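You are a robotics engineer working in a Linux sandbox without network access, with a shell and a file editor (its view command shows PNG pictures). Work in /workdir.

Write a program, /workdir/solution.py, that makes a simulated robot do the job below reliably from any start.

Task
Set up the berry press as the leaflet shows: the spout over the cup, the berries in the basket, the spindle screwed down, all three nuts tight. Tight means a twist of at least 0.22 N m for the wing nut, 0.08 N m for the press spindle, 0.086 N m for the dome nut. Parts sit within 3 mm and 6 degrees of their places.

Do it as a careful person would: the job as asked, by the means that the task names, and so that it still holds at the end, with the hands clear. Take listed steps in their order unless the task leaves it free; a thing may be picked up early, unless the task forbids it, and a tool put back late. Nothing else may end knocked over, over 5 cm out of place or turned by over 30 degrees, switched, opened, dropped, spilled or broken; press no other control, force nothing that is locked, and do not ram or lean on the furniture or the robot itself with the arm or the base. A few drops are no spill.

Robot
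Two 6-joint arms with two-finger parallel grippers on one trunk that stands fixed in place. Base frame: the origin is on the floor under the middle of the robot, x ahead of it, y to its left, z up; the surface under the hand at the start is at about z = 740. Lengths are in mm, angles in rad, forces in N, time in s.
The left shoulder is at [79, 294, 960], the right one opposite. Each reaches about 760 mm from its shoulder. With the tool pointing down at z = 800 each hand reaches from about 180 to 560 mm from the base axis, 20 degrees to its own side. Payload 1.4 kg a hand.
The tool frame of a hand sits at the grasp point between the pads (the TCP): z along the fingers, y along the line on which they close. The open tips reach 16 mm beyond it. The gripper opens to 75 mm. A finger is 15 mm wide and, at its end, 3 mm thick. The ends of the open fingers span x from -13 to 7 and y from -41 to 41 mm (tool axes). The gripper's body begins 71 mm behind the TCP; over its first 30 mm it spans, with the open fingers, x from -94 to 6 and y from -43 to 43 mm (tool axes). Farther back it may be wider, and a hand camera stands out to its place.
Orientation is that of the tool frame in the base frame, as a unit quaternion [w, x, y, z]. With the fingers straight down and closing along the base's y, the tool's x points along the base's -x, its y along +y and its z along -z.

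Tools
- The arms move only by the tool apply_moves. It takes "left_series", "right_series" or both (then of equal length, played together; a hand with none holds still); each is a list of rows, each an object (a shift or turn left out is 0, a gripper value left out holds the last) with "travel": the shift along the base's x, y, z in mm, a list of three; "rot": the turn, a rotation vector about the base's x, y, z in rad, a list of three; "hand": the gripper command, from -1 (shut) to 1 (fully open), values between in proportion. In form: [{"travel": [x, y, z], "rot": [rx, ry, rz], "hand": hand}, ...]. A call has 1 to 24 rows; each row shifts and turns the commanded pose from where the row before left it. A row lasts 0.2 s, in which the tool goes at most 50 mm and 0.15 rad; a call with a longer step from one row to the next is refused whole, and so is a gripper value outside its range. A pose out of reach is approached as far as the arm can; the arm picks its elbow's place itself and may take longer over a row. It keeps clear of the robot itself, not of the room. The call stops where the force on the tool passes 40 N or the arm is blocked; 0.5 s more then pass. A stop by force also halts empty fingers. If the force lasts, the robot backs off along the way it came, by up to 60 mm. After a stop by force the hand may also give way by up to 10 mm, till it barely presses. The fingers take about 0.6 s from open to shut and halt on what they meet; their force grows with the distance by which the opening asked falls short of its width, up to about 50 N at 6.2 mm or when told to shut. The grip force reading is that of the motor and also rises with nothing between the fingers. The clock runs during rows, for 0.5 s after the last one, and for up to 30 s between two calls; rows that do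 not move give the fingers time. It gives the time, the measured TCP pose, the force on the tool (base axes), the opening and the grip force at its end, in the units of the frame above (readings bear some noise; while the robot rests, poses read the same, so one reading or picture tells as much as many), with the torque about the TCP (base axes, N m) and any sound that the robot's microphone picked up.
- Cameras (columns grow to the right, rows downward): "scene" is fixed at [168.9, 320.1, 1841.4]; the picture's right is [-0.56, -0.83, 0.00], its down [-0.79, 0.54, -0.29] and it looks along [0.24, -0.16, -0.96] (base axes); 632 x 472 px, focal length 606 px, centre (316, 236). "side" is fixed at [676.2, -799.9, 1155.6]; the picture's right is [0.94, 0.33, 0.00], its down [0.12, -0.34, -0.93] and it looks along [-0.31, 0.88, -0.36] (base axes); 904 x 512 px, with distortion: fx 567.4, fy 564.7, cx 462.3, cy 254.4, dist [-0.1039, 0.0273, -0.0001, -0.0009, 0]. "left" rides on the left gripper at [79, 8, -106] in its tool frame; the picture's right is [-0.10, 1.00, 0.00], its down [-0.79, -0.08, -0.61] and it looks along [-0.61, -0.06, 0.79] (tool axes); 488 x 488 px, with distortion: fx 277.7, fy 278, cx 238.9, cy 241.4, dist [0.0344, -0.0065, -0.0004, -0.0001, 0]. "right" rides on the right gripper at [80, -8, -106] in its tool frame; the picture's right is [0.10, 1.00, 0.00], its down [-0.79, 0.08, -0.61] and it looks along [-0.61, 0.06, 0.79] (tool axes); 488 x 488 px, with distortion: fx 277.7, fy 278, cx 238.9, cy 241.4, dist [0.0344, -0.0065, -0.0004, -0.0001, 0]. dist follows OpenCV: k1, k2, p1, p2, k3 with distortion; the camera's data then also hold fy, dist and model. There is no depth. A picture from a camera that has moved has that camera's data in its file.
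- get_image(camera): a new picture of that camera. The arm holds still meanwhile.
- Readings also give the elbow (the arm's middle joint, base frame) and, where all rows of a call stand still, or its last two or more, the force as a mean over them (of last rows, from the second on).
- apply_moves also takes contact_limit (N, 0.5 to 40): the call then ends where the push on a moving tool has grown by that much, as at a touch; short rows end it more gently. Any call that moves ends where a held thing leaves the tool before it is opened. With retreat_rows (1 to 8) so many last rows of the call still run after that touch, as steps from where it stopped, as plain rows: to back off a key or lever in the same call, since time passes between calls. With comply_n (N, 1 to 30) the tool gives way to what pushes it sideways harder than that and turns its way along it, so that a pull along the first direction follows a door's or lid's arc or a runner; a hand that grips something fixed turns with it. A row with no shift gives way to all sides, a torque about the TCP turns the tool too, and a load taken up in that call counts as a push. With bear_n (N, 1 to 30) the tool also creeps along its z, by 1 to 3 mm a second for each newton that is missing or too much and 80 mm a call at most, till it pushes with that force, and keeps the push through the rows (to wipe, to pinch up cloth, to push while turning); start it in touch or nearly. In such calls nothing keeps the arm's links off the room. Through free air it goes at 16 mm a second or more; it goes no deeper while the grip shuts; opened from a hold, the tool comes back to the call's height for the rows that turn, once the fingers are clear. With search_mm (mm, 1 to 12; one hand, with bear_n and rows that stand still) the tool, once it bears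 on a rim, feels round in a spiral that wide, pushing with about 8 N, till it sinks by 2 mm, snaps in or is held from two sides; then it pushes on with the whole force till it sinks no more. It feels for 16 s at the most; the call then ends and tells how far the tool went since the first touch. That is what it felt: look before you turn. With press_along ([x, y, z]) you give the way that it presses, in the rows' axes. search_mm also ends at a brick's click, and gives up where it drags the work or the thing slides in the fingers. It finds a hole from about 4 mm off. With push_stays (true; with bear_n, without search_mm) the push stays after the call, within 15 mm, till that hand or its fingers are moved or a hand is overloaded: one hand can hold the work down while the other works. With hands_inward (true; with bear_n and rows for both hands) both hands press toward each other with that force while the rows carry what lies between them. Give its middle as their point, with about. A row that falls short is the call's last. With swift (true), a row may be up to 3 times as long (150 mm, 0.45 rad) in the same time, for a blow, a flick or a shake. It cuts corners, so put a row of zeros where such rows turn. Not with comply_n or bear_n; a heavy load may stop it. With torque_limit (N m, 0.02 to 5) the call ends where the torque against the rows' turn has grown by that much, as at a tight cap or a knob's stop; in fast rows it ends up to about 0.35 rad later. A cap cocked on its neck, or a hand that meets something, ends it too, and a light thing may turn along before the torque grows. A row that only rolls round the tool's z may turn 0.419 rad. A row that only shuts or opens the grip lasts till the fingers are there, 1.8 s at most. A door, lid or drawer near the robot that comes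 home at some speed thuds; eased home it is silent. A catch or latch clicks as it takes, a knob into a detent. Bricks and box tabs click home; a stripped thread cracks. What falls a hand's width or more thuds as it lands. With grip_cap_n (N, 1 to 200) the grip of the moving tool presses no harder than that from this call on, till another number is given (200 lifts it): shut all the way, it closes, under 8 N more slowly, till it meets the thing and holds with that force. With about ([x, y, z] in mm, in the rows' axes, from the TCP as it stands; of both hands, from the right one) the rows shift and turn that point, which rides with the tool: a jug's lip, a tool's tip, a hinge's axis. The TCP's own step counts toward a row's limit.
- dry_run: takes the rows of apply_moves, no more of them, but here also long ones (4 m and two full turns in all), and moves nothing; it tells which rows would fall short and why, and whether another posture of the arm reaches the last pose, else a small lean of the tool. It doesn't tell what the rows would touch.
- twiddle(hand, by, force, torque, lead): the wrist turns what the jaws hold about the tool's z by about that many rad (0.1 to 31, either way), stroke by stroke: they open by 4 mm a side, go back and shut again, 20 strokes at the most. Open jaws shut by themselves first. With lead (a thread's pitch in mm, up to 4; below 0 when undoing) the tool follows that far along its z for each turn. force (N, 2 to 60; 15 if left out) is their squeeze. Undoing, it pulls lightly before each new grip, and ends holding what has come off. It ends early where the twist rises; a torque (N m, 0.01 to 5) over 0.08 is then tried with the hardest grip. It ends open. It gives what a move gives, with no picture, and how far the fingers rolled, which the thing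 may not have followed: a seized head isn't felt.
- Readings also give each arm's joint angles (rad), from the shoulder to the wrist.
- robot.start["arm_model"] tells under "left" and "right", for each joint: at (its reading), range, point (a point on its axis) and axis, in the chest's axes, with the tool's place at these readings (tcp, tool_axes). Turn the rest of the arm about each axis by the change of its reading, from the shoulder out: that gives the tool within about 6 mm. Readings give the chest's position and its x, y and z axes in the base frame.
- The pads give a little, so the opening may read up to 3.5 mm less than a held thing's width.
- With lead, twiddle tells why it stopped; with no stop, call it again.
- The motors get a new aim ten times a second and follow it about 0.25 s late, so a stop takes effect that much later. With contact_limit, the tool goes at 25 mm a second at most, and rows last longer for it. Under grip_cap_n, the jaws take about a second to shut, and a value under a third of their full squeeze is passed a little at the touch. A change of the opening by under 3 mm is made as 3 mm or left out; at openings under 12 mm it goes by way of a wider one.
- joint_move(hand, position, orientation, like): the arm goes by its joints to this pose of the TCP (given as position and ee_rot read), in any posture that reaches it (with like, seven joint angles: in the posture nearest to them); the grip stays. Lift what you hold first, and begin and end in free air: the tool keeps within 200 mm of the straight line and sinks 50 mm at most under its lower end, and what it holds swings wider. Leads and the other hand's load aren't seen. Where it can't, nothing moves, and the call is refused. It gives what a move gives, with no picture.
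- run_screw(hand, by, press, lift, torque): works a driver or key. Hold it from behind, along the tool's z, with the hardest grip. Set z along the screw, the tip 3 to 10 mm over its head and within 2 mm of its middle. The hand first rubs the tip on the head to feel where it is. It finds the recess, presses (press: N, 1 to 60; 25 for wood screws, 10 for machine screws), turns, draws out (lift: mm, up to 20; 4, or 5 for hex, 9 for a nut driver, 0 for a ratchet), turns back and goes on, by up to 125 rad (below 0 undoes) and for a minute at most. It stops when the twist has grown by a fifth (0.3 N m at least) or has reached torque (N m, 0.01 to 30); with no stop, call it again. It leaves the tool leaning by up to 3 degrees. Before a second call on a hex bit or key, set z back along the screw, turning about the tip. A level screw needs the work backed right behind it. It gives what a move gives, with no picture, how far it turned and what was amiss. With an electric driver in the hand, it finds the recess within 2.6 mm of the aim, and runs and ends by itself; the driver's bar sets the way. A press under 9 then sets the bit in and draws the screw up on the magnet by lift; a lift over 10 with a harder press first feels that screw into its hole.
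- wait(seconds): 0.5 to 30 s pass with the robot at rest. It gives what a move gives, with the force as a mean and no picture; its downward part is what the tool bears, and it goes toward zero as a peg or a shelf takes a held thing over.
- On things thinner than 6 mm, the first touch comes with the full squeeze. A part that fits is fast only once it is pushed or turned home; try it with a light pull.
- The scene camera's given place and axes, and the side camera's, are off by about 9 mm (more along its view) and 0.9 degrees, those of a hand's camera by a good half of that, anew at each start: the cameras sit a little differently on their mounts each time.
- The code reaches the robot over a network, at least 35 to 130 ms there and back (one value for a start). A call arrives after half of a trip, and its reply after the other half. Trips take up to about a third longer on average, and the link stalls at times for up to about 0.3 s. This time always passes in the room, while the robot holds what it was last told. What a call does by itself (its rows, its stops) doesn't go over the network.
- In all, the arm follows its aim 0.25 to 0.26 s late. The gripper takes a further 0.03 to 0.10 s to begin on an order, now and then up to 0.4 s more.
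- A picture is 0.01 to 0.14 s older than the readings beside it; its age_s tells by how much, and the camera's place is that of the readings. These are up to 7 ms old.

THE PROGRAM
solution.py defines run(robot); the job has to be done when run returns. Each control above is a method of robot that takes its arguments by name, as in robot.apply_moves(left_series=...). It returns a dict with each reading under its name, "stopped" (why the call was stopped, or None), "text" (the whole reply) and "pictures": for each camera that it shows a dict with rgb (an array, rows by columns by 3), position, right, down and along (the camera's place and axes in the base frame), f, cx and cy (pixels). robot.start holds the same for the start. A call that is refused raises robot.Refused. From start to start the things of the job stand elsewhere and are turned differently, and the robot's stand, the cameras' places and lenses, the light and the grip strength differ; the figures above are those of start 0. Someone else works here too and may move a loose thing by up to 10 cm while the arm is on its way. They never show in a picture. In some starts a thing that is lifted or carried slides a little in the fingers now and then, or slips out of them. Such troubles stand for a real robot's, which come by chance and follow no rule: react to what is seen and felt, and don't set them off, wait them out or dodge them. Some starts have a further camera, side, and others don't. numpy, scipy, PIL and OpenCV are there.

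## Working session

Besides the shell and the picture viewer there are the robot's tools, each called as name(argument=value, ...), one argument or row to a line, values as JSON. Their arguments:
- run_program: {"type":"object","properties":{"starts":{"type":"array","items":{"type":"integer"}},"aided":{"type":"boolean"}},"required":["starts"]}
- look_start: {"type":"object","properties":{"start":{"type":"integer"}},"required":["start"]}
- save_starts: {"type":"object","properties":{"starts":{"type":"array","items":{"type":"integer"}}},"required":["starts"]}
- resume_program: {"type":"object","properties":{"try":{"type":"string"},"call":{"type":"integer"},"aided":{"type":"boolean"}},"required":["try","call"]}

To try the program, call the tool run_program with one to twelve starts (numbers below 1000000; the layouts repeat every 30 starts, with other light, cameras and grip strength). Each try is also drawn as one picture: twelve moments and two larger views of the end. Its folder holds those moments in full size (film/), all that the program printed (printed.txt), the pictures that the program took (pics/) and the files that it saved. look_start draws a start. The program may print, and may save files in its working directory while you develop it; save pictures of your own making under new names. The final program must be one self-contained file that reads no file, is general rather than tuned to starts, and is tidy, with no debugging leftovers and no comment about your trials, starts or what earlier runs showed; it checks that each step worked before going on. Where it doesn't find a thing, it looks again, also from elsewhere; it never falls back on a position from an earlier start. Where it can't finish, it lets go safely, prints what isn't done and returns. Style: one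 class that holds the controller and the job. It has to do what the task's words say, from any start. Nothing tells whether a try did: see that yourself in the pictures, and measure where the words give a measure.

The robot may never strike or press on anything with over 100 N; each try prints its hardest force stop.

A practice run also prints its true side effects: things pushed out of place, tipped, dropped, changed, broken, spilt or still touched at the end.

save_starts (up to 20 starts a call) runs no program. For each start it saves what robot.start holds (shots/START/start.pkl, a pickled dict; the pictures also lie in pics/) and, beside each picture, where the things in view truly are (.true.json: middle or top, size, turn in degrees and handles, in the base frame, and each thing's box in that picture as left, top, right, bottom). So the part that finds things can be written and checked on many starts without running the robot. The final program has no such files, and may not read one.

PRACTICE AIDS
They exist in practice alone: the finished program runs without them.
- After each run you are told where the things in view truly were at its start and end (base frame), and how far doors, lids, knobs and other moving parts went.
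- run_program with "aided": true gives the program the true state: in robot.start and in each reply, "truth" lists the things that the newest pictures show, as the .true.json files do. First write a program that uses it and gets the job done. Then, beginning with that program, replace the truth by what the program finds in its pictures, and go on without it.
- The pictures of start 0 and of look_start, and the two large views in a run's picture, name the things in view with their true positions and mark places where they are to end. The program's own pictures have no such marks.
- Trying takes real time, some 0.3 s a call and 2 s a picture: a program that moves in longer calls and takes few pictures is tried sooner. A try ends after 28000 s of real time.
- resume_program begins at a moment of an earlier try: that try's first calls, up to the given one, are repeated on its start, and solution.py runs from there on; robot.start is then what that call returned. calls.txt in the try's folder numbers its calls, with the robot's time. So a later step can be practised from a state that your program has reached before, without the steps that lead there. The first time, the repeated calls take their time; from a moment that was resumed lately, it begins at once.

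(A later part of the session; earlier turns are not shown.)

```bash
cd /workdir && cat src/p5_control.py src/p6_plan.py
```

```text
# ---------------------------------------------------------------- the job

RELAY_COST = 9
CATCH = 0.5
SEARCH = [(0, 0), (0, 0), (0, 0), (2, 0), (-2, 0), (0, 2), (0, -2), (0, 0), (2.5, 2.2), (-2.5, -2.2), (2.5, -2.2), (-2.5, 2.2)]

# A part's way in one hand: the tool's pose on it at the start, then the poses of part and tool at the end.
Leg = namedtuple("Leg", "cost arm grip grasp place tool last")
# A straight pull on the post at this x of the frame, and the spots through which the frame goes.
Pull = namedtuple("Pull", "arm post heading length spots")


class Trouble(Exception):
    """A step did not go as it should."""


class BerryPress:
    def __init__(self, robot):
        self.robot = robot
        self.left, self.right = self.arms = Arm("left", slice(0, 10)), Arm("right", slice(10, 20))
        names = ["frame", "holder", "leaflet", *STEPS]
        self.parts = {name: Part(name, slice(20 + 3 * i, 23 + 3 * i)) for i, name in enumerate(names)}
        self.frame = self.parts["frame"]
        self.covariance = np.diag(np.concatenate([ERROR_SPREAD, ERROR_SPREAD, np.ones(3 * len(names))]) ** 2)
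        self.reply = None
        self.read(robot.start)
        for arm in self.arms:
            arm.command = arm.forward(arm.q)

    # ------------------------------------------------------------ controls

    def read(self, reply):
        self.reply = reply
        for arm in self.arms:
            w, *v = unit(np.array(reply[arm.name + "_ee_rot"], float))
            R = rot_exp(2 * np.arctan2(norm(v), w) * unit(np.array(v)))
            arm.q = arm.inverse(pose(R, reply[arm.name + "_position"]))
            arm.gap = reply[arm.name + "_finger_gap"]
        return reply

    def force(self, arm):
        return np.array(self.reply[arm.name + "_contact_force"], float)

    def twist(self, arm):
        return self.reply[arm.name + "_moment"][2]

    def send(self, arm, commands, gaps=None, **options):
        """Commands a series of readings, a row for each. Returns why it stopped, if it did."""
        rows, last = [], arm.command
        for i, q in enumerate(commands):
            T = arm.forward(np.clip(q, JOINT_LOW - (0, 0, 0.03, 0, 0, 0), JOINT_HIGH))
            step = offset(T, last)
            n = int(max(norm(step[:3]) / 49, norm(step[3:]) / (0.44 if options.get("swift") else 0.148))) + 1
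            row = {"travel": (step[:3] / n).tolist(), "rot": (step[3:] / n).tolist()}
            if gaps is not None and gaps[i] is not None:
                row["hand"] = float(np.clip(gaps[i] / 37.5 - 1, -1, 1))
            rows += [row] * n
            last = T
        for i in range(0, len(rows), 24):
            arm.calls += 1
            if self.read(self.robot.apply_moves(**{arm.name + "_series": rows[i:i + 24]}, **options))["stopped"]:
                arm.command = arm.forward(arm.q)
                return self.reply["stopped"]
        arm.command = last
        return None

    def resync(self, arm):
        """The robot's commanded pose creeps from call to call; this sets it to what it is meant to be."""
        v = rot_log(arm.command[:3, :3])
        turn = [float(np.cos(norm(v) / 2)), *(np.sin(norm(v) / 2) * unit(v)).tolist()]
        try:
            self.read(self.robot.joint_move(hand=arm.name, position=arm.command[:3, 3].tolist(), orientation=turn,
                                            like=self.reply[arm.name + "_joint angles"]))
            arm.calls = 0
        except self.robot.Refused:
            pass

    def commands(self, arm, path, force=0):
        """The commands that lead the joints through these readings against friction and the load's weight."""
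        force = force + UP * (arm.load.weight if arm.load else 0)
        commands, ways, path = [], np.zeros(6), np.array([arm.q, *path])
        for i, q in enumerate(path[1:]):
            ahead = path[i + 1:] - path[i]
            far = np.abs(ahead) > 0.003
            ways = np.where(far.any(0), np.sign(ahead[far.argmax(0), range(6)]), ways)
            commands.append(q + ways * arm.friction(q) + arm.push(q, force))
        return commands

    def follow(self, arm, path, gap=None, force=0, **options):
        """Leads the joints through a series of readings; a stop on the way is trouble."""
        stopped = self.send(arm, self.commands(arm, path, force), [gap] * len(path), **options)
        if stopped:
            raise Trouble("the %s arm was stopped: %s" % (arm.name, stopped))

    @staticmethod
    def straight(arm, start, end, pace):
        """Readings along a straight line, about pace mm apart and closer toward the end."""
        step = offset(end, start)
        n = int(max(norm(step[:3]) / pace, norm(step[3:]) / 0.12)) + 1
        shares = [*np.arange(1, n) / n, 1 - 0.45 / n, 1 - 0.15 / n, 1] if norm(step[:3]) > 5 * n else np.arange(1, n + 1) / n
        return [arm.solve(nudged(start, step * share)) for share in shares]

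    def slide(self, arm, T, pace=15.0, **options):
        self.follow(arm, self.straight(arm, arm.tool(), T, pace), **options)

    def land(self, arm, T, lead=(), tolerance=2.0):
        """Follows the readings in lead, then comes down on the pose T; again if it ends too high or aside."""
        target = T
        for _ in range(3):
            self.follow(arm, [*lead, *(arm.solve(shifted(target, h * UP)) for h in (8, 4, 1.5, 0))])
            miss = offset(T, arm.tool())[:3]
            print("   land", miss)
            if np.abs(miss).max() < tolerance:
                break
            target, lead = shifted(target, 0.6 * miss), [arm.solve(shifted(T, 9 * UP))]
        return miss

    def fingers(self, arm, gap, squeeze=200):
        self.send(arm, [arm.q, arm.q], [None, gap], grip_cap_n=squeeze)

    # ------------------------------------------------------------ where things are

    def pose_of(self, part):
        for arm in self.arms:
            if arm.load is part:
                return arm.tool() @ arm.load_pose
        if part.seat is not None:
            return self.pose_of(self.frame) @ part.seat
        return None if part.spot is None else flat(*part.spot) @ part.rest

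    def standing(self, but=()):
        """The parts with known places that are in no hand."""
        return [part for part in self.parts.values()
                if (part.spot is not None or part.seat is not None) and part not in but]

    def unsettle(self, part, spread, turn):
        """Forgets what is known of a part's spot, but for this much."""
        self.covariance[part.slot] = self.covariance[:, part.slot] = 0
        self.covariance[part.slot, part.slot] = np.diag([spread, spread, turn]) ** 2

    def look(self, arm):
        view = View(self.robot.get_image(camera=arm.name)["pictures"][arm.name], arm.tool() @ arm.mount)
        view.blockers = [(finger_solids(arm.gap, 1.2) + [RAIL], arm.tool())]
        return view

    def screens(self, view, part, T):
        """The other parts that may hide this one."""
        eye = view.T[:3, 3]
        found = []
        for other in self.standing([part]) + [arm.load for arm in self.arms if arm.load not in (None, part)]:
            place = self.pose_of(other)
            ray, to = T[:3, 3] - eye, place[:3, 3] - eye
            if norm(to - ray * np.clip(to @ ray / (ray @ ray), 0, 1)) < part.size + other.size:
                found.append((other.solids, place))
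        return found

    def fit_mount(self, arm, pictures):
        """Finds where the camera sits on the hand from the fingers in (picture, opening) pairs."""
        nominal = arm.mount
        prior = np.diag(1 / np.array([4, 4, 4, 0.005, 0.005, 0.005]) ** 2)
        views = [(View(picture), finger_solids(gap)) for picture, gap in pictures]
        for spread in (12, 9, 6, 4, 3, 2, 1.5, 1, 1):
            rows = []
            for view, solids in views:
                view.T = arm.mount
                points, pixels, normals, weights = view.samples(solids, pose())
                distance, clear = view.nearest_edges(pixels, normals, spread)
                G = np.stack([((pixels - view.project(points + 0.01 * e)) * normals).sum(1) * 100 for e in np.eye(3)], 1)
                rows.append(np.column_stack([G, np.cross(points - arm.mount[:3, 3], G), distance, weights * clear]))
            rows = np.vstack(rows)
            J, distance, x = rows[:, :6], rows[:, 6], np.zeros(6)
            for _ in range(4):
                trust = rows[:, 7] / (1 + (2 * (distance - J @ x) / spread) ** 2) ** 1.5 * 1.3 / spread ** 2
                x = np.linalg.solve(J.T * trust @ J + prior, J.T * trust @ distance - prior @ offset(arm.mount, nominal))
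            arm.mount = nudged(arm.mount, x)
        return (rows[:, 7] * (np.abs(distance - J @ x) < 0.7)).sum() / rows[:, 7].sum()

    def expect(self, arm, part):
        """How a part's seeming pose depends on what is unknown, and the covariance of that pose."""
        p = self.pose_of(part)[:3, 3]
        J = arm.jacobian(arm.q, p)
        H = np.zeros((6, len(self.covariance)))
        H[:, arm.slot] = -np.hstack([J, J[:, 1:5] * arm.levers(arm.q)])
        H[:, part.slot] = np.transpose([np.eye(6)[0], np.eye(6)[1], [part.spot[1] - p[1], p[0] - part.spot[0], 0, 0, 0, 1]])
        return H, H @ self.covariance @ H.T + J * PLAY ** 2 @ J.T + np.diag([0.3] * 3 + [0.003] * 3) ** 2

    def sight(self, arm, view, part, enough=0.35):
        """Fits a part on the table to a hand's picture, and learns from it about the part and the arm.

        Returns where the part is for this hand, or None where it isn't seen as expected.
        """
        mean = self.pose_of(part)
        H, S = self.expect(arm, part)
        others = self.screens(view, part, mean)
        radius = np.clip(2.5 * np.sqrt(max(S[0, 0], S[1, 1])), 4, 45)
        turn = 0 if part.yaws > 4 else min(2.5 * np.sqrt(S[5, 5]), PI)
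        step = min(3 / part.size, 0.2) * (1 + turn)
        poses = [flat(*part.spot + (0, 0, k * step)) @ part.rest for k in np.arange(-(turn // step), turn // step + 1)]
        heights = np.array([-1.5, 0, 1.5]) * np.sqrt(S[2, 2]) if S[2, 2] > 9 else [0]
        found = view.search(part.solids, poses, disc_of_shifts(radius, max(1.0, radius / 22), heights), others)
        if not found:
            return None
        spreads = (6, 4, 3, 2, 1.5, 1, 1) if S[3, 3] + S[4, 4] > 0.02 ** 2 and part.size > 60 else (3, 2, 1.5, 1.2, 1, 1)
        T, left, share = view.fit(part.solids, found[0][1], mean, S, others, spreads)
        x = offset(T, mean)
        self.note(view, part, T, others, share, x, x @ inv(S) @ x)
        if share < enough or x @ inv(S) @ x > 30:
            return None
        gain = self.covariance @ H.T @ inv(S)
        self.covariance -= gain @ (S - left) @ gain.T
        change, before = gain @ x, arm.tool()
        for each in self.arms:
            each.errors += change[each.slot]
        for each in self.parts.values():
            if each.spot is not None:
                each.spot += change[each.slot]
        shift = arm.tool() @ inv(before)
        view.T = shift @ view.T
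        view.blockers = [(solids, shift @ place) for solids, place in view.blockers]
        return shift @ T

    def refit(self, view, part, mean, spread, lean, turn, axes=np.eye(3)):
        """Fits a part that is near the pose mean. Returns its pose, and the share of its edges found."""
        others = self.screens(view, part, mean)
        covariance = np.diag([0, 0, 0, lean, lean, turn]) ** 2.0
        covariance[:3, :3] = axes * np.square(spread) @ axes.T
        shifts = disc_of_shifts(2.5, 0.25) * spread @ axes.T
        step = 2 / part.size
        poses = [mean @ pose(rot_z(k * step)) for k in np.arange(-(2 * turn // step), 2 * turn // step + 1)]
        found = view.search(part.solids, poses, shifts, others)
        if not found:
            return mean, 0.0
        T, _, share = view.fit(part.solids, found[0][1], mean, covariance, others)
        self.note(view, part, T, others, share, offset(T, mean), 0)
        return T, share

    def note(self, *_):
        pass

    # ------------------------------------------------------------ keeping clear

    def clearance(self, balls, but=(), extra=()):
        """How far each ball (x, y, z, r) is from the table and from the things on it."""
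        points, radii = balls[:, :3], balls[:, 3]
        beyond = np.abs(points) - STAND
        stand = norm(np.maximum(beyond, 0), axis=1) + np.minimum(beyond.max(1), 0)
        gaps = np.minimum(np.minimum(points[:, 2] - TABLE, stand) - radii, 60)
        for part, T in [(part, self.pose_of(part)) for part in self.standing(but)] + list(extra):
            near = norm(points - T[:3, 3], axis=1) - radii < part.size + 40
            if near.any():
                local = apply(inv(T), points[near])
                gaps[near] = np.min([gaps[near], *[solid.distance(local) - radii[near] for solid in part.solids]], 0)
        return gaps

    def room(self, arm, path, gap, but=(), load=True):
        """For each reading of a path, how far the arm, its hand and its load are from anything."""
        hand = hand_balls(gap)
        if arm.load and load:
            cloud = apply(arm.load_pose, arm.load.cloud)
            hand = np.vstack([hand, np.column_stack([cloud, np.ones(len(cloud))])])
        balls = []
        for q in path:
            T, links = arm.chain(q + arm.error(q))
            balls.append(np.vstack([moved_balls(T, hand), links]))
        return self.clearance(np.vstack(balls), but).reshape(len(path), -1).min(1)

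    @staticmethod
    def raised(arm, T, z):
        """Readings with the tool at height z above T, leant out or drawn back as far as it takes."""
        T = shifted(T, (z - T[2, 3]) * UP)
        outward, aside, _ = rot_z(arm.bearing(T[:3, 3])).T
        choices = sorted(((lean, back) for lean in range(0, 50, 4) for back in range(0, 200, 15)),
                         key=lambda c: 3 * c[0] + c[1])
        poses = np.array([shifted(turned(T, T[:3, 3], -aside * lean * DEG), -back * outward) for lean, back in choices])
        slack = arm.slack(poses)
        return arm.solve(poses[np.argmax(np.minimum(slack, 0.03))])

    def route(self, arm, goal, gap):
        """Corner readings of a clear way to the pose goal: up, across and down again."""
        start, end = arm.tool(), arm.solve(goal)
        hang = 16 if arm.load is None else max(16, *(start[2, 3] - apply(start @ arm.load_pose, arm.load.cloud)[:, 2]))
        low, top = TABLE + 85 + hang, max(start[2, 3], goal[2, 3])
        near = norm(offset(goal, start)[:3]) < 70
        best = -1e3, None
        for z in [None] * bool(near) + [*np.arange(max(low, top), max(top + 90, TABLE + 250 + hang), 20)]:
            legs = [[] if z is None else [self.raised(arm, T, h) for h in np.arange(z, T[2, 3] + 8, -30)]
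                    for T in (start, goal)]
            corners = np.array([arm.q, *legs[0][::-1], *legs[1], end])
            path, way = self.resample(arm, corners, 10, 0.1)
            room = self.room(arm, path, gap)
            wanted = np.minimum(18, np.minimum(0.7 * room[0] + 0.2 * way, 0.7 * room[-1] + 0.2 * (way[-1] - way)) - 1)
            if (room >= wanted).all():
                return corners
            best = max(best, ((room - wanted).min(), corners), key=lambda item: item[0])
        if best[0] < -10:
            raise Trouble("no clear way for the %s arm" % arm.name)
        return best[1]

    @staticmethod
    def resample(arm, corners, mm, rad, ease=False):
        """Readings along the corners, at most so far apart, and the way in mm to each."""
        points = np.array([arm.forward(q)[:3, 3] for q in corners])
        turns = np.abs(np.diff(corners, axis=0)) * (2.2, 2.2, 2, 1.3, 1.3, 1)
        marks = np.append(0, np.cumsum(np.maximum(norm(np.diff(points, axis=0), axis=1) / mm, turns.max(1) / rad) + 1e-6))
        n = int(marks[-1]) + 1
        ticks = np.arange(n + 1.0)
        if ease:
            ticks = np.unique(np.clip([0.35, *np.arange(1, n - 0.9), n - 0.9, n - 0.4, n - 0.12, n], 0.35, n))
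        ticks *= marks[-1] / n
        return np.stack([np.interp(ticks, marks, joint) for joint in corners.T], 1), ticks * mm

    def travel(self, arm, goal, gap=None):
        """Takes the tool to the pose goal on a clear way, and sets the opening once it is under way."""
        corners = self.route(arm, goal, max(gap or 0, arm.gap))
        path = list(self.resample(arm, corners, 42, 0.3, ease=True)[0])
        gaps = [None if i < min(2, len(path) - 1) else gap for i in range(len(path))]
        stopped = self.send(arm, self.commands(arm, path), gaps, swift=True)
        if stopped:
            raise Trouble("the %s arm was stopped: %s" % (arm.name, stopped))
        if norm(offset(arm.tool(), goal)[:3]) > 25:
            arm.command = arm.forward(arm.q)
            self.resync(arm)
            raise Trouble("the %s arm fell short" % arm.name)
        if arm.calls > 5:
            self.resync(arm)

    def home(self, arm):
        return pose(aim(50 * DEG * arm.side, 5 * DEG), (205, 470 * arm.side, 995))

    def make_way(self, arm):
        """Parks the other arm."""
        other = self.right if arm is self.left else self.left
        if norm(offset(other.tool(), self.home(other))[:3]) > 30:
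            self.travel(other, self.home(other))

    # ------------------------------------------------------------ choosing holds

    @staticmethod
    def hold_costs(arm, grip, poses, rise):
        """The cost of each hold (grasp, turn) on a part at these poses; infinite where it is out of reach."""
        tools = np.asarray(poses)[..., None, None, :, :] @ grip.grasps
        slack = np.minimum(arm.slack(tools), arm.slack(shifted(tools, rise * UP)))
        lowest = (tools[..., 2, :3] @ BODY[:, :3].T + tools[..., 2, 3:] - BODY[:, 3]).min(-1)
        able = (slack > 0.03) & (np.abs(tools[..., 2, 1]) < 0.15) & (lowest > TABLE + 1.5)
        lean = np.arctan2(-tools[..., 2, 0], -tools[..., 2, 2])
        cost = ((lean - 8 * DEG) / (30 * DEG)) ** 2 + 0.15 / np.maximum(slack, 0.03) + 0.1 * arm.solve(tools)[..., 5] ** 2
        return np.where(able, cost, np.inf)

    def clear_hold(self, arm, part, T, grasps, costs, rise, gap):
        """The cheapest of the grasps that touches nothing else, as (cost, tool pose), or None."""
        best = None
        for turn in np.argsort(costs):
            if not np.isfinite(costs[turn]) or best and costs[turn] > best[0]:
                break
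            tool = T @ grasps[turn]
            balls = np.vstack([moved_balls(tool, hand_balls(gap)), arm.chain(arm.inverse(tool))[1]])
            balls = np.vstack([balls + (0, 0, z, 0) for z in np.linspace(0, rise, int(rise / 25) + 2)])
            high = balls[:, 2] - balls[:, 3] > tool[2, 3] - 4
            gaps = self.clearance(balls, [part])
            if gaps.min() > -1.5 and gaps[high].min() > 3:
                option = costs[turn] + 12 / min(gaps[high].min(), 24), tool
                best = option if best is None or option[0] < best[0] else best
        return best

    def clear_holds(self, arm, part, grip, poses, rise, gap):
        """For each grasp its least cost at any of the poses, and the (part's pose, tool's pose) of that."""
        costs = self.hold_costs(arm, grip, poses, rise)
        least, holds = np.full(len(grip.grasps), np.inf), {}
        for k, grasps in enumerate(grip.grasps):
            for i in np.argsort(costs[:, k].min(1)):
                if costs[i, k].min() < least[k]:
                    option = self.clear_hold(arm, part, poses[i], grasps, costs[i, k], rise, gap)
                    if option and option[0] < least[k]:
                        least[k], holds[k] = option[0], (poses[i], option[1])
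        return least, holds

    def free_spots(self, part, keep_out=()):
        """Poses at which a part may be put down on the table, and a cost for each."""
        grid = np.array([(x, y) for x in range(200, 640, 30) for y in range(-480, 481, 30)], float)
        taken = [other.footprint(self.pose_of(other)) for other in self.standing([part])] + list(keep_out)
        poses, costs = [], []
        for yaw in np.arange(0, 2 * PI / part.yaws - 1e-6, 30 * DEG):
            rim = part.footprint(pose(rot_z(yaw)) @ part.rest)
            points = grid[:, None] + np.vstack([rim, rim.mean(0)])
            free = np.min([outside(outline, points).min(1) for outline in taken], 0)
            for i in np.flatnonzero((free > 18) & (outside(self.area, points).max(1) < -5)):
                poses.append(flat(*grid[i], yaw) @ part.rest)
                costs.append(60 / min(free[i], 70) + norm(grid[i] - part.spot[:2]) / 400)
        some = np.argsort(costs)[::len(costs) * part.grip.grasps[..., 0, 0].size // 150000 + 1]
        return np.array(poses)[some], np.array(costs)[some]

    def plan_carry(self, part, ends, keep_out=()):
        """The first leg of the cheapest way to an end, by way of the table where need be.

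        ends gives for each arm the cost and the hold of each grasp at the end of the way.
        """
        here = self.pose_of(part)

        def takes_with(grip):
            return {arm: self.clear_holds(arm, part, grip, [here], part.lift(grip), grip.open) for arm in self.arms}

        def spot_costs_with(grip):
            return np.array([self.hold_costs(arm, grip, spots, part.lift(grip)) for arm in self.arms])

        takes = takes_with(part.grip)
        legs = [Leg(takes[arm][0][k] + ends[arm][0][k], arm, part.grip, inv(here) @ takes[arm][1][k][1], *ends[arm][1][k], True)
                for arm in self.arms for k in takes[arm][1] if k in ends[arm][1]]
        if min([leg.cost for leg in legs], default=np.inf) > RELAY_COST:
            spots, spot_costs = self.free_spots(part, keep_out)
            costs = spot_costs_with(part.grip)
            onward = np.array([ends[arm][0] for arm in self.arms])[:, None]
            for _ in range(3):
                rest = (costs.min(3) + onward).min((0, 2)) + spot_costs + RELAY_COST
                onward = np.minimum(onward, (costs.min(3) + rest[:, None]).min(1, keepdims=True))
            for grip in part.grips:
                if grip is not part.grip:
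                    if any(leg.grip is part.grip for leg in legs):
                        break
                    takes, costs = takes_with(grip), spot_costs_with(grip)
                totals = np.array([takes[arm][0] for arm in self.arms])[:, None] + costs.min(3) + rest[:, None]
                for i, spot, k in zip(*np.unravel_index(np.argsort(totals, None)[:150], totals.shape)):
                    arm = self.arms[i]
                    option = np.isfinite(totals[i, spot, k]) and self.clear_hold(
                        arm, part, spots[spot], grip.grasps[k], costs[i, spot, k], part.lift(grip), grip.open)
                    if option:
                        legs.append(Leg(totals[i, spot, k], arm, grip, inv(here) @ takes[arm][1][k][1], spots[spot], option[1], False))
                        break
        if not legs:
            raise Trouble("no hand can carry the " + part.name)
        return min(legs, key=lambda leg: leg.cost)
```

```bash
cd /workdir && cat src/p7_handle.py src/p8_screw.py
```

```text
    # ------------------------------------------------------------ taking and putting down

    def take(self, arm, part, grip, grasp):
        """Takes a part from the table; grasp is the tool's pose in the part's frame."""
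        lift = part.lift(grip) * UP
        self.make_way(arm)
        for _ in range(3):
            self.travel(arm, shifted(self.pose_of(part) @ grasp, lift), grip.open)
            self.unsettle(part, 10, 0.15)
            T = self.sight(arm, self.look(arm), part, part.enough)
            if T is None:
                raise Trouble("the %s is not where it was" % part.name)
            miss = offset(shifted(T @ grasp, lift), arm.tool())
            if norm(miss[:2]) < 12 and norm(miss[3:]) < 0.2:
                break
        ray = unit(T[:3, 3] - (arm.tool() @ arm.mount)[:3, 3])
        lead = self.straight(arm, arm.tool(), shifted(T @ grasp, 0.6 * lift), 15)
        lead += [arm.solve(shifted(T @ grasp, h * UP)) for h in np.arange(0.6 * lift[2] - 8, 14, -8)]
        if grip.grounded:
            self.peck(arm, T @ grasp, 8, lead)
            error = self.depth_error(ray, arm.tool()[2, 3] - (T @ grasp)[2, 3], 3)
            T = shifted(T, error)
            print("   touch", error)
            if norm(offset(arm.tool(), T @ grasp)[:2]) > 2:
                self.peck(arm, T @ grasp)
        else:
            self.land(arm, T @ grasp, lead, 2.5)
        self.pick_up(arm, part, grip, T, grasp)

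    def pick_up(self, arm, part, grip, T, grasp):
        """Shuts the fingers on a part at the pose T, and lifts it."""
        print("   at grasp", show(offset(arm.tool(), T @ grasp)))
        self.fingers(arm, 0, grip.squeeze)
        print("   gap", arm.gap, show(offset(arm.tool(), T @ grasp)), self.force(arm))
        if not grip.fits(arm.gap):
            raise Trouble("the fingers missed the " + part.name)
        held = inv(arm.tool()) @ T
        arm.load, arm.grip, part.spot, part.seat = part, grip, None, None
        arm.load_pose = arm.load_guess = shifted(held, (0, -(held @ grasp)[1, 3], 0))
        self.slide(arm, shifted(arm.tool(), 0.5 * part.lift(grip) * UP))

    def feel_load(self, arm, view):
        """Finds from a picture how the load sits between the fingers."""
        part, tool = arm.load, arm.tool()
        across = unit(tool[:3, 1] * (1, 1, 0))
        axes = np.transpose([np.cross(across, UP), across, UP])
        turn = 0.02 if part.turns < 24 else 0.001
        T, share = self.refit(view, part, tool @ arm.load_guess, (2, 0.7, 0.6 if arm.grip.grounded else 1.2), 0.02, turn, axes)
        if share > part.enough:
            arm.load_pose = inv(tool) @ T

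    def let_go(self, arm, spare, rise):
        """Opens the fingers and lifts the hand off. Returns the pose at which the part was left."""
        T, arm.load = self.pose_of(arm.load), None
        self.fingers(arm, min(arm.grip.width + spare, 75))
        self.slide(arm, shifted(arm.tool(), rise * UP))
        return T

    def put_down(self, arm, T, tool):
        """Sets the load on the table at the pose T, with the tool at about this pose."""
        part = arm.load
        self.travel(arm, shifted(tool, 18 * UP))
        self.feel_load(arm, self.look(arm))
        spot = *(T @ inv(part.rest))[:2, 3], yaw_of(self.pose_of(part) @ inv(part.rest))
        goal = flat(*spot) @ part.rest @ inv(arm.load_pose)
        self.slide(arm, shifted(goal, -5 * UP), 6)
        print("   put", show(offset(arm.tool(), goal)), self.force(arm))
        left = self.let_go(arm, arm.grip.spare, part.lift(arm.grip)) @ inv(part.rest)
        part.spot = np.array([*left[:2, 3], yaw_of(left)])
        self.unsettle(part, 5, 0.1)

    def set_aside(self, part, keep_out):
        """Moves a part to a free spot outside these outlines."""
        leg = self.plan_carry(part, {arm: (np.zeros(len(part.grip.grasps)), {}) for arm in self.arms}, keep_out)
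        print("ASIDE", part.name, leg.arm.name, leg.place[:3, 3])
        self.take(leg.arm, part, leg.grip, leg.grasp)
        self.put_down(leg.arm, leg.place, leg.tool)

    # ------------------------------------------------------------ fitting

    def seat_for(self, part):
        """Where in the frame a part is to end."""
        return pose(p=np.add(part.step.place, self.parts[part.step.on].seat[:3, 3] if part.step.on else 0))

    def end_holds(self, part):
        """For each arm, the costs and the holds with which it can let go of a part at its place."""
        step = part.step
        yaws = np.arange(0, PI, 15 * DEG) if part.kind == "wing" else [0]
        poses = [self.pose_of(self.frame) @ self.seat_for(part) @ pose(rot_z(yaw), step.release * UP) for yaw in yaws]
        return {arm: self.clear_holds(arm, part, part.grip, poses, step.entry - step.release + 15, part.grip.width + 9)
                for arm in self.arms}

    def fetch(self, part):
        """Takes a part, by way of the table where need be. Returns the arm, and the part's turn in the frame."""
        for _ in range(5):
            _, arm, grip, grasp, T, tool, last = self.plan_carry(part, self.end_holds(part))
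            print("PLAN", part.name, arm.name, "last" if last else T[:3, 3], "lean %.0f" % (np.arctan2(-tool[2, 0], -tool[2, 2]) / DEG), arm.solve(tool), self.robot.t)
            self.take(arm, part, grip, grasp)
            if last:
                return arm, yaw_of(inv(self.pose_of(self.frame)) @ tool @ inv(grasp))
            self.put_down(arm, T, tool)
        raise Trouble("the %s could not be brought to the frame" % part.name)

    def look_at_press(self, arm, name=None):
        """Finds the frame in a new picture, and the named part on it. Returns the view and the frame's pose."""
        view = self.look(arm)
        frame = self.sight(arm, view, self.frame, 0.25)
        frame = self.pose_of(self.frame) if frame is None else frame
        if name:
            part = self.parts[name]
            T, share = self.refit(view, part, frame @ part.seat, (1.2, 1.2, 0.5), 0.005, 0.01 if part.turns < 24 else 0.001)
            if share > 0.3:
                part.seat[:2, 3] = (inv(frame) @ T)[:2, 3]
        return view, frame

    def aim_at_seat(self, arm, yaw):
        """From a new picture, the tool's pose that has the load on its seat with this turn."""
        view, frame = self.look_at_press(arm, arm.load.step.on)
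        self.feel_load(arm, view)
        return frame @ self.seat_for(arm.load) @ pose(rot_z(yaw)) @ inv(arm.load_pose)

    def line_up(self, arm, yaw):
        """Hovers with the load over what takes it. Returns the tool's pose for the seat."""
        height = arm.load.step.entry + 11
        tool = self.pose_of(self.frame) @ self.seat_for(arm.load) @ pose(rot_z(yaw)) @ inv(arm.load_pose)
        self.travel(arm, shifted(tool, height * UP))
        for _ in range(3):
            tool = self.aim_at_seat(arm, yaw)
            miss = offset(shifted(tool, height * UP), arm.tool())
            print("   line up", show(miss))
            if norm(miss[:2]) < 4 and norm(miss[3:]) < 0.035 and abs(miss[2]) < 6:
                break
            self.follow(arm, [arm.solve(shifted(tool, (height + h) * UP)) for h in (7, 4, 1.5, 0)])
        return tool

    def peck(self, arm, rim, depth=5, lead=()):
        """Comes straight down from a little above the pose rim, and bears lightly on what is there."""
        now = arm.tool()
        if now[2, 3] < rim[2, 3] + 6:
            self.follow(arm, [arm.solve(shifted(now, h * UP)) for h in np.arange(rim[2, 3] - now[2, 3] + 9, 0, -6)[::-1]])
            self.resync(arm)
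            lead = self.straight(arm, arm.tool(), shifted(rim, 12 * UP), 15)
        self.follow(arm, [*lead, *(arm.solve(shifted(rim, h * UP)) for h in (11, 7, 4, 1.5, -0.5, -0.6 * depth, -depth))])

    @staticmethod
    def depth_error(ray, height, doubt):
        """How far off a thing is that was felt this much higher than seen, given the doubt about its depth along ray."""
        height, spread = np.clip(height, -7, 7), doubt ** 2 * ray[2] * ray
        return np.append(spread[:2] * height / (spread[2] + 0.7), height)

    def wiggle(self, arm, radius):
        """Presses the load down lightly while it circles and rocks a little."""
        T, centre, path = arm.tool(), self.pose_of(arm.load)[:3, 3], []
        for k in range(1, 18):
            u = min(k / 8, (17 - k) / 3, 1) * rot_z(k * 2 * PI / 6.5)[:, 0]
            path.append(arm.solve(shifted(turned(T, centre, 1.5 * DEG * u), radius * u)))
        self.follow(arm, path, force=-3 * UP)

    def sink(self, arm, z):
        """Lowers the load till the tool is at this height or goes no farther."""
        for _ in range(4):
            before = arm.tool()[2, 3]
            if before < z + 0.5:
                break
            self.slide(arm, shifted(arm.tool(), (z - before - 3) * UP), 6)
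            if arm.tool()[2, 3] > z + 0.5:
                self.wiggle(arm, 1.5)
            print("   sink", arm.tool()[2, 3] - z, self.force(arm))
            if arm.tool()[2, 3] > before - 1:
                break

    def work_in(self, arm, yaw):
        """Feels the load into what takes it, and turns it onto its thread if it has one."""
        part, step = arm.load, arm.load.step
        tool = self.line_up(arm, yaw)
        ray = unit(self.pose_of(part)[:3, 3] - (arm.tool() @ arm.mount)[:3, 3])
        ahead = unit(ray * (1, 1, 0))
        margin = min((step.entry - step.release) / 2, 3)
        for a, b in SEARCH:
            self.peck(arm, shifted(tool, step.entry * UP + a * ahead + b * np.cross(UP, ahead)))
            x = offset(arm.tool(), tool)
            if step.entry > step.release:
                self.wiggle(arm, 3)
            print("   work in", a, b, show(x)[:3], show(offset(arm.tool(), tool)), "entry", step.entry, self.force(arm))
            if arm.tool()[2, 3] < tool[2, 3] + step.entry - margin:
                self.sink(arm, tool[2, 3] + step.release)
            tool = self.aim_at_seat(arm, yaw)
            miss = offset(arm.tool(), tool)
            print("   seen", show(miss))
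            if part.kind in THREADS:
                if norm(miss[:2]) < 3 and self.catch_thread(arm):
                    return
            elif miss[2] < step.release + margin and norm(miss[:2]) < step.play + 1:
                return
            if miss[2] > step.entry - 3:
                tool = shifted(tool, self.depth_error(ray, miss[2] - step.entry, 2 if part.size < 30 else 1))
        raise Trouble("the %s does not go in" % part.name)

    def inspect(self, arm, part):
        """Looks at a part on the frame. Returns how it lies from its seat, or None where it isn't seen."""
        view, frame = self.look_at_press(arm)
        spread = (0.5, 0.5, 3) if part.kind in THREADS else (1.5, 1.5, 2)
        T, share = self.refit(view, part, frame @ part.seat, spread, 0.015, 0.03 if part.turns < 24 else 0.001)
        if share < part.enough:
            return None
        part.seat = inv(frame) @ T
        miss = offset(part.seat, self.seat_for(part))
        miss[5] = wrap(yaw_of(part.seat), 2 * PI / part.turns) * (part.turns < 24 and part.kind not in THREADS)
        print("   SEAT", part.name, show(np.r_[miss[:3], lean_of(part.seat), 0, miss[5]]))
        return np.append(miss[:3], (lean_of(part.seat), miss[5]))

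    # ------------------------------------------------------------ screwing

    @staticmethod
    def arc(arm, T, centre, start, end, step=0.14):
        """Readings that turn the pose T about the upright through centre, from one angle to another."""
        angles = np.linspace(start, end, int(abs(end - start) / step) + 2)[1:]
        return [arm.solve(turned(T, centre, angle * UP)) for angle in angles]

    def swing(self, arm, part, T, centre):
        """The longest run of angles, as (low, high), through which the hand at T can turn about centre."""
        angles = np.arange(-120, 121, 5) * DEG + wrap(arm.bearing(centre) - yaw_of(T) - PI)
        tools = np.array([turned(T, centre, a * UP) for a in angles])
        able = np.minimum(arm.slack(tools), arm.slack(shifted(tools, 10 * UP))) > 0.035
        if able.any():
            able[able] = self.room(arm, arm.solve(tools[able]), part.grip.width + 20, [part], False) > 0
        runs = [run for run in np.split(np.arange(len(able)), np.flatnonzero(np.diff(able)) + 1) if able[run[0]]]
        return tuple(angles[max(runs, key=len)[[0, -1]]]) if runs else (0, 0)

    def room_to_catch(self, arm, yaw):
        """The turn nearest to yaw from which the hand can screw its load on a little."""
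        T = self.pose_of(self.frame) @ self.seat_for(arm.load) @ pose(rot_z(yaw), arm.load.step.release * UP)
        low, high = self.swing(arm, arm.load, T @ inv(arm.load_pose), T[:3, 3])
        return yaw + np.clip(0, low + CATCH, high)

    def catch_thread(self, arm):
        """Turns the load on a little. Returns whether it then stays put under a light pull."""
        self.follow(arm, self.arc(arm, arm.tool(), self.pose_of(arm.load)[:3, 3], 0, -CATCH, 0.1), force=-2.5 * UP)
        before = arm.q
        self.follow(arm, [before] * 3, force=7 * UP)
        rise = arm.tool()[2, 3] - arm.tool(before)[2, 3]
        print("   pull", rise)
        if rise < 5:
            self.follow(arm, [before] * 3)
        return rise < 5

    def screwing_hold(self, part):
        """The arm and the hold that turn a part farthest in a stroke, and the angles of that stroke."""
        options, T = [], self.pose_of(part)
        for arm, lean in product(self.arms, np.array([15, 10, 20, 5, 26, 33]) * DEG):
            tool = T @ pinch(THREADS[part.kind].grip * UP, 0, lean, 3)
            low, high = self.swing(arm, part, tool, T[:3, 3])
            options.append((min(high - low, 205 * DEG) - abs(lean - 15 * DEG), arm, tool, low, high))
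        return max(options, key=lambda option: option[0])[1:]

    def stroke(self, arm, thread, hold, centre, start, end, push):
        """Turns the gripped part from one angle toward another. Returns the angle reached, and whether it's tight.

        The twist that the robot reads holds its joints' friction too, so it has to be well above the one asked for.
        """
        angle, firm = start, 0
        while angle > end + 0.03:
            path = self.arc(arm, hold, centre, angle, end, 0.2)
            stopped = self.send(arm, self.commands(arm, path, -push * UP), torque_limit=0.07 + 0.5 * thread.tight, swift=True)
            angle = angle + wrap(yaw_of(arm.tool()) - yaw_of(hold) - angle + PI / 2) - PI / 2 if stopped else end
            print("   stroke %.0f %.0f" % (angle / DEG, end / DEG), self.twist(arm), stopped and stopped[:70], arm.tool()[2, 3] - hold[2, 3])
            if not stopped and self.twist(arm) < 0.17:
                break
            for step in range(16):
                self.follow(arm, self.arc(arm, hold, centre, angle, angle - 0.05, 0.03), force=-push * UP)
                angle -= 0.05
                print("      step", self.twist(arm))
                firm += self.twist(arm) > 1.3 * thread.tight + 0.13
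                if firm > 3 or self.twist(arm) > thread.tight + 0.4:
                    return angle, True
                if not firm and (angle < end - 0.1 or step > 1 and self.twist(arm) < 0.13):
                    break
        return angle, False

    def screw_down(self, part):
        """Turns a part that has taken on its thread, stroke by stroke, till it is tight on its seat."""
        thread, seat = THREADS[part.kind], self.seat_for(part)
        arm, hold, low, high = self.screwing_hold(part)
        print("SCREW", part.name, arm.name, "lean %.0f" % (lean_of(hold) / DEG - 180), low / DEG, high / DEG)
        if part.kind == "wing":
            low = (low + high - PI) / 2
        first = part.seat
        grasp = inv(self.pose_of(part)) @ hold
        self.make_way(arm)
        yaw, angle = 0.0, None
        for stroke in range(int((first[2, 3] - seat[2, 3] + 5) / thread.pitch * 2 * PI / np.clip(high - low, 1, PI)) + 4):
            start = min(low + 0.15 + (yaw - low - 0.15) % PI, high) if part.kind == "wing" else high
            if angle is None:
                T = self.pose_of(self.frame) @ pose(first[:3, :3], part.seat[:3, 3])
                self.travel(arm, shifted(turned(T @ grasp, T[:3, 3], start * UP), 25 * UP), thread.open)
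                frame = self.look_at_press(arm)[1]
            T = frame @ pose(first[:3, :3], part.seat[:3, 3])
            hold, centre = T @ grasp, T[:3, 3]
            if angle is not None:
                self.follow(arm, self.arc(arm, shifted(hold, 4 * UP), centre, angle, start, 0.35), swift=True)
            self.land(arm, turned(hold, centre, start * UP), tolerance=2.5)
            self.fingers(arm, 0)
            print("   regrip", arm.gap, self.robot.t)
            if not part.grip.fits(arm.gap):
                raise Trouble("the fingers missed the " + part.name)
            angle, tight = self.stroke(arm, thread, hold, centre, start, low, 2 * (stroke < 2))
            yaw = angle
            z = max(part.seat[2, 3] - (start - angle) / (2 * PI) * thread.pitch, seat[2, 3])
            part.seat = pose(first[:3, :3] @ rot_z(yaw), (*seat[:2, 3], z))
            self.fingers(arm, thread.open)
            if arm.calls > 8:
                self.resync(arm)
            if tight:
                self.slide(arm, shifted(arm.tool(), 35 * UP))
                miss, angle = self.inspect(arm, part), None
                print("   count", z - seat[2, 3])
                if min(z - seat[2, 3], np.inf if miss is None else miss[2]) < 2:
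                    part.seat = pose(first[:3, :3] @ rot_z(yaw), seat[:3, 3])
                    return
        raise Trouble("the %s does not get tight" % part.name)
```

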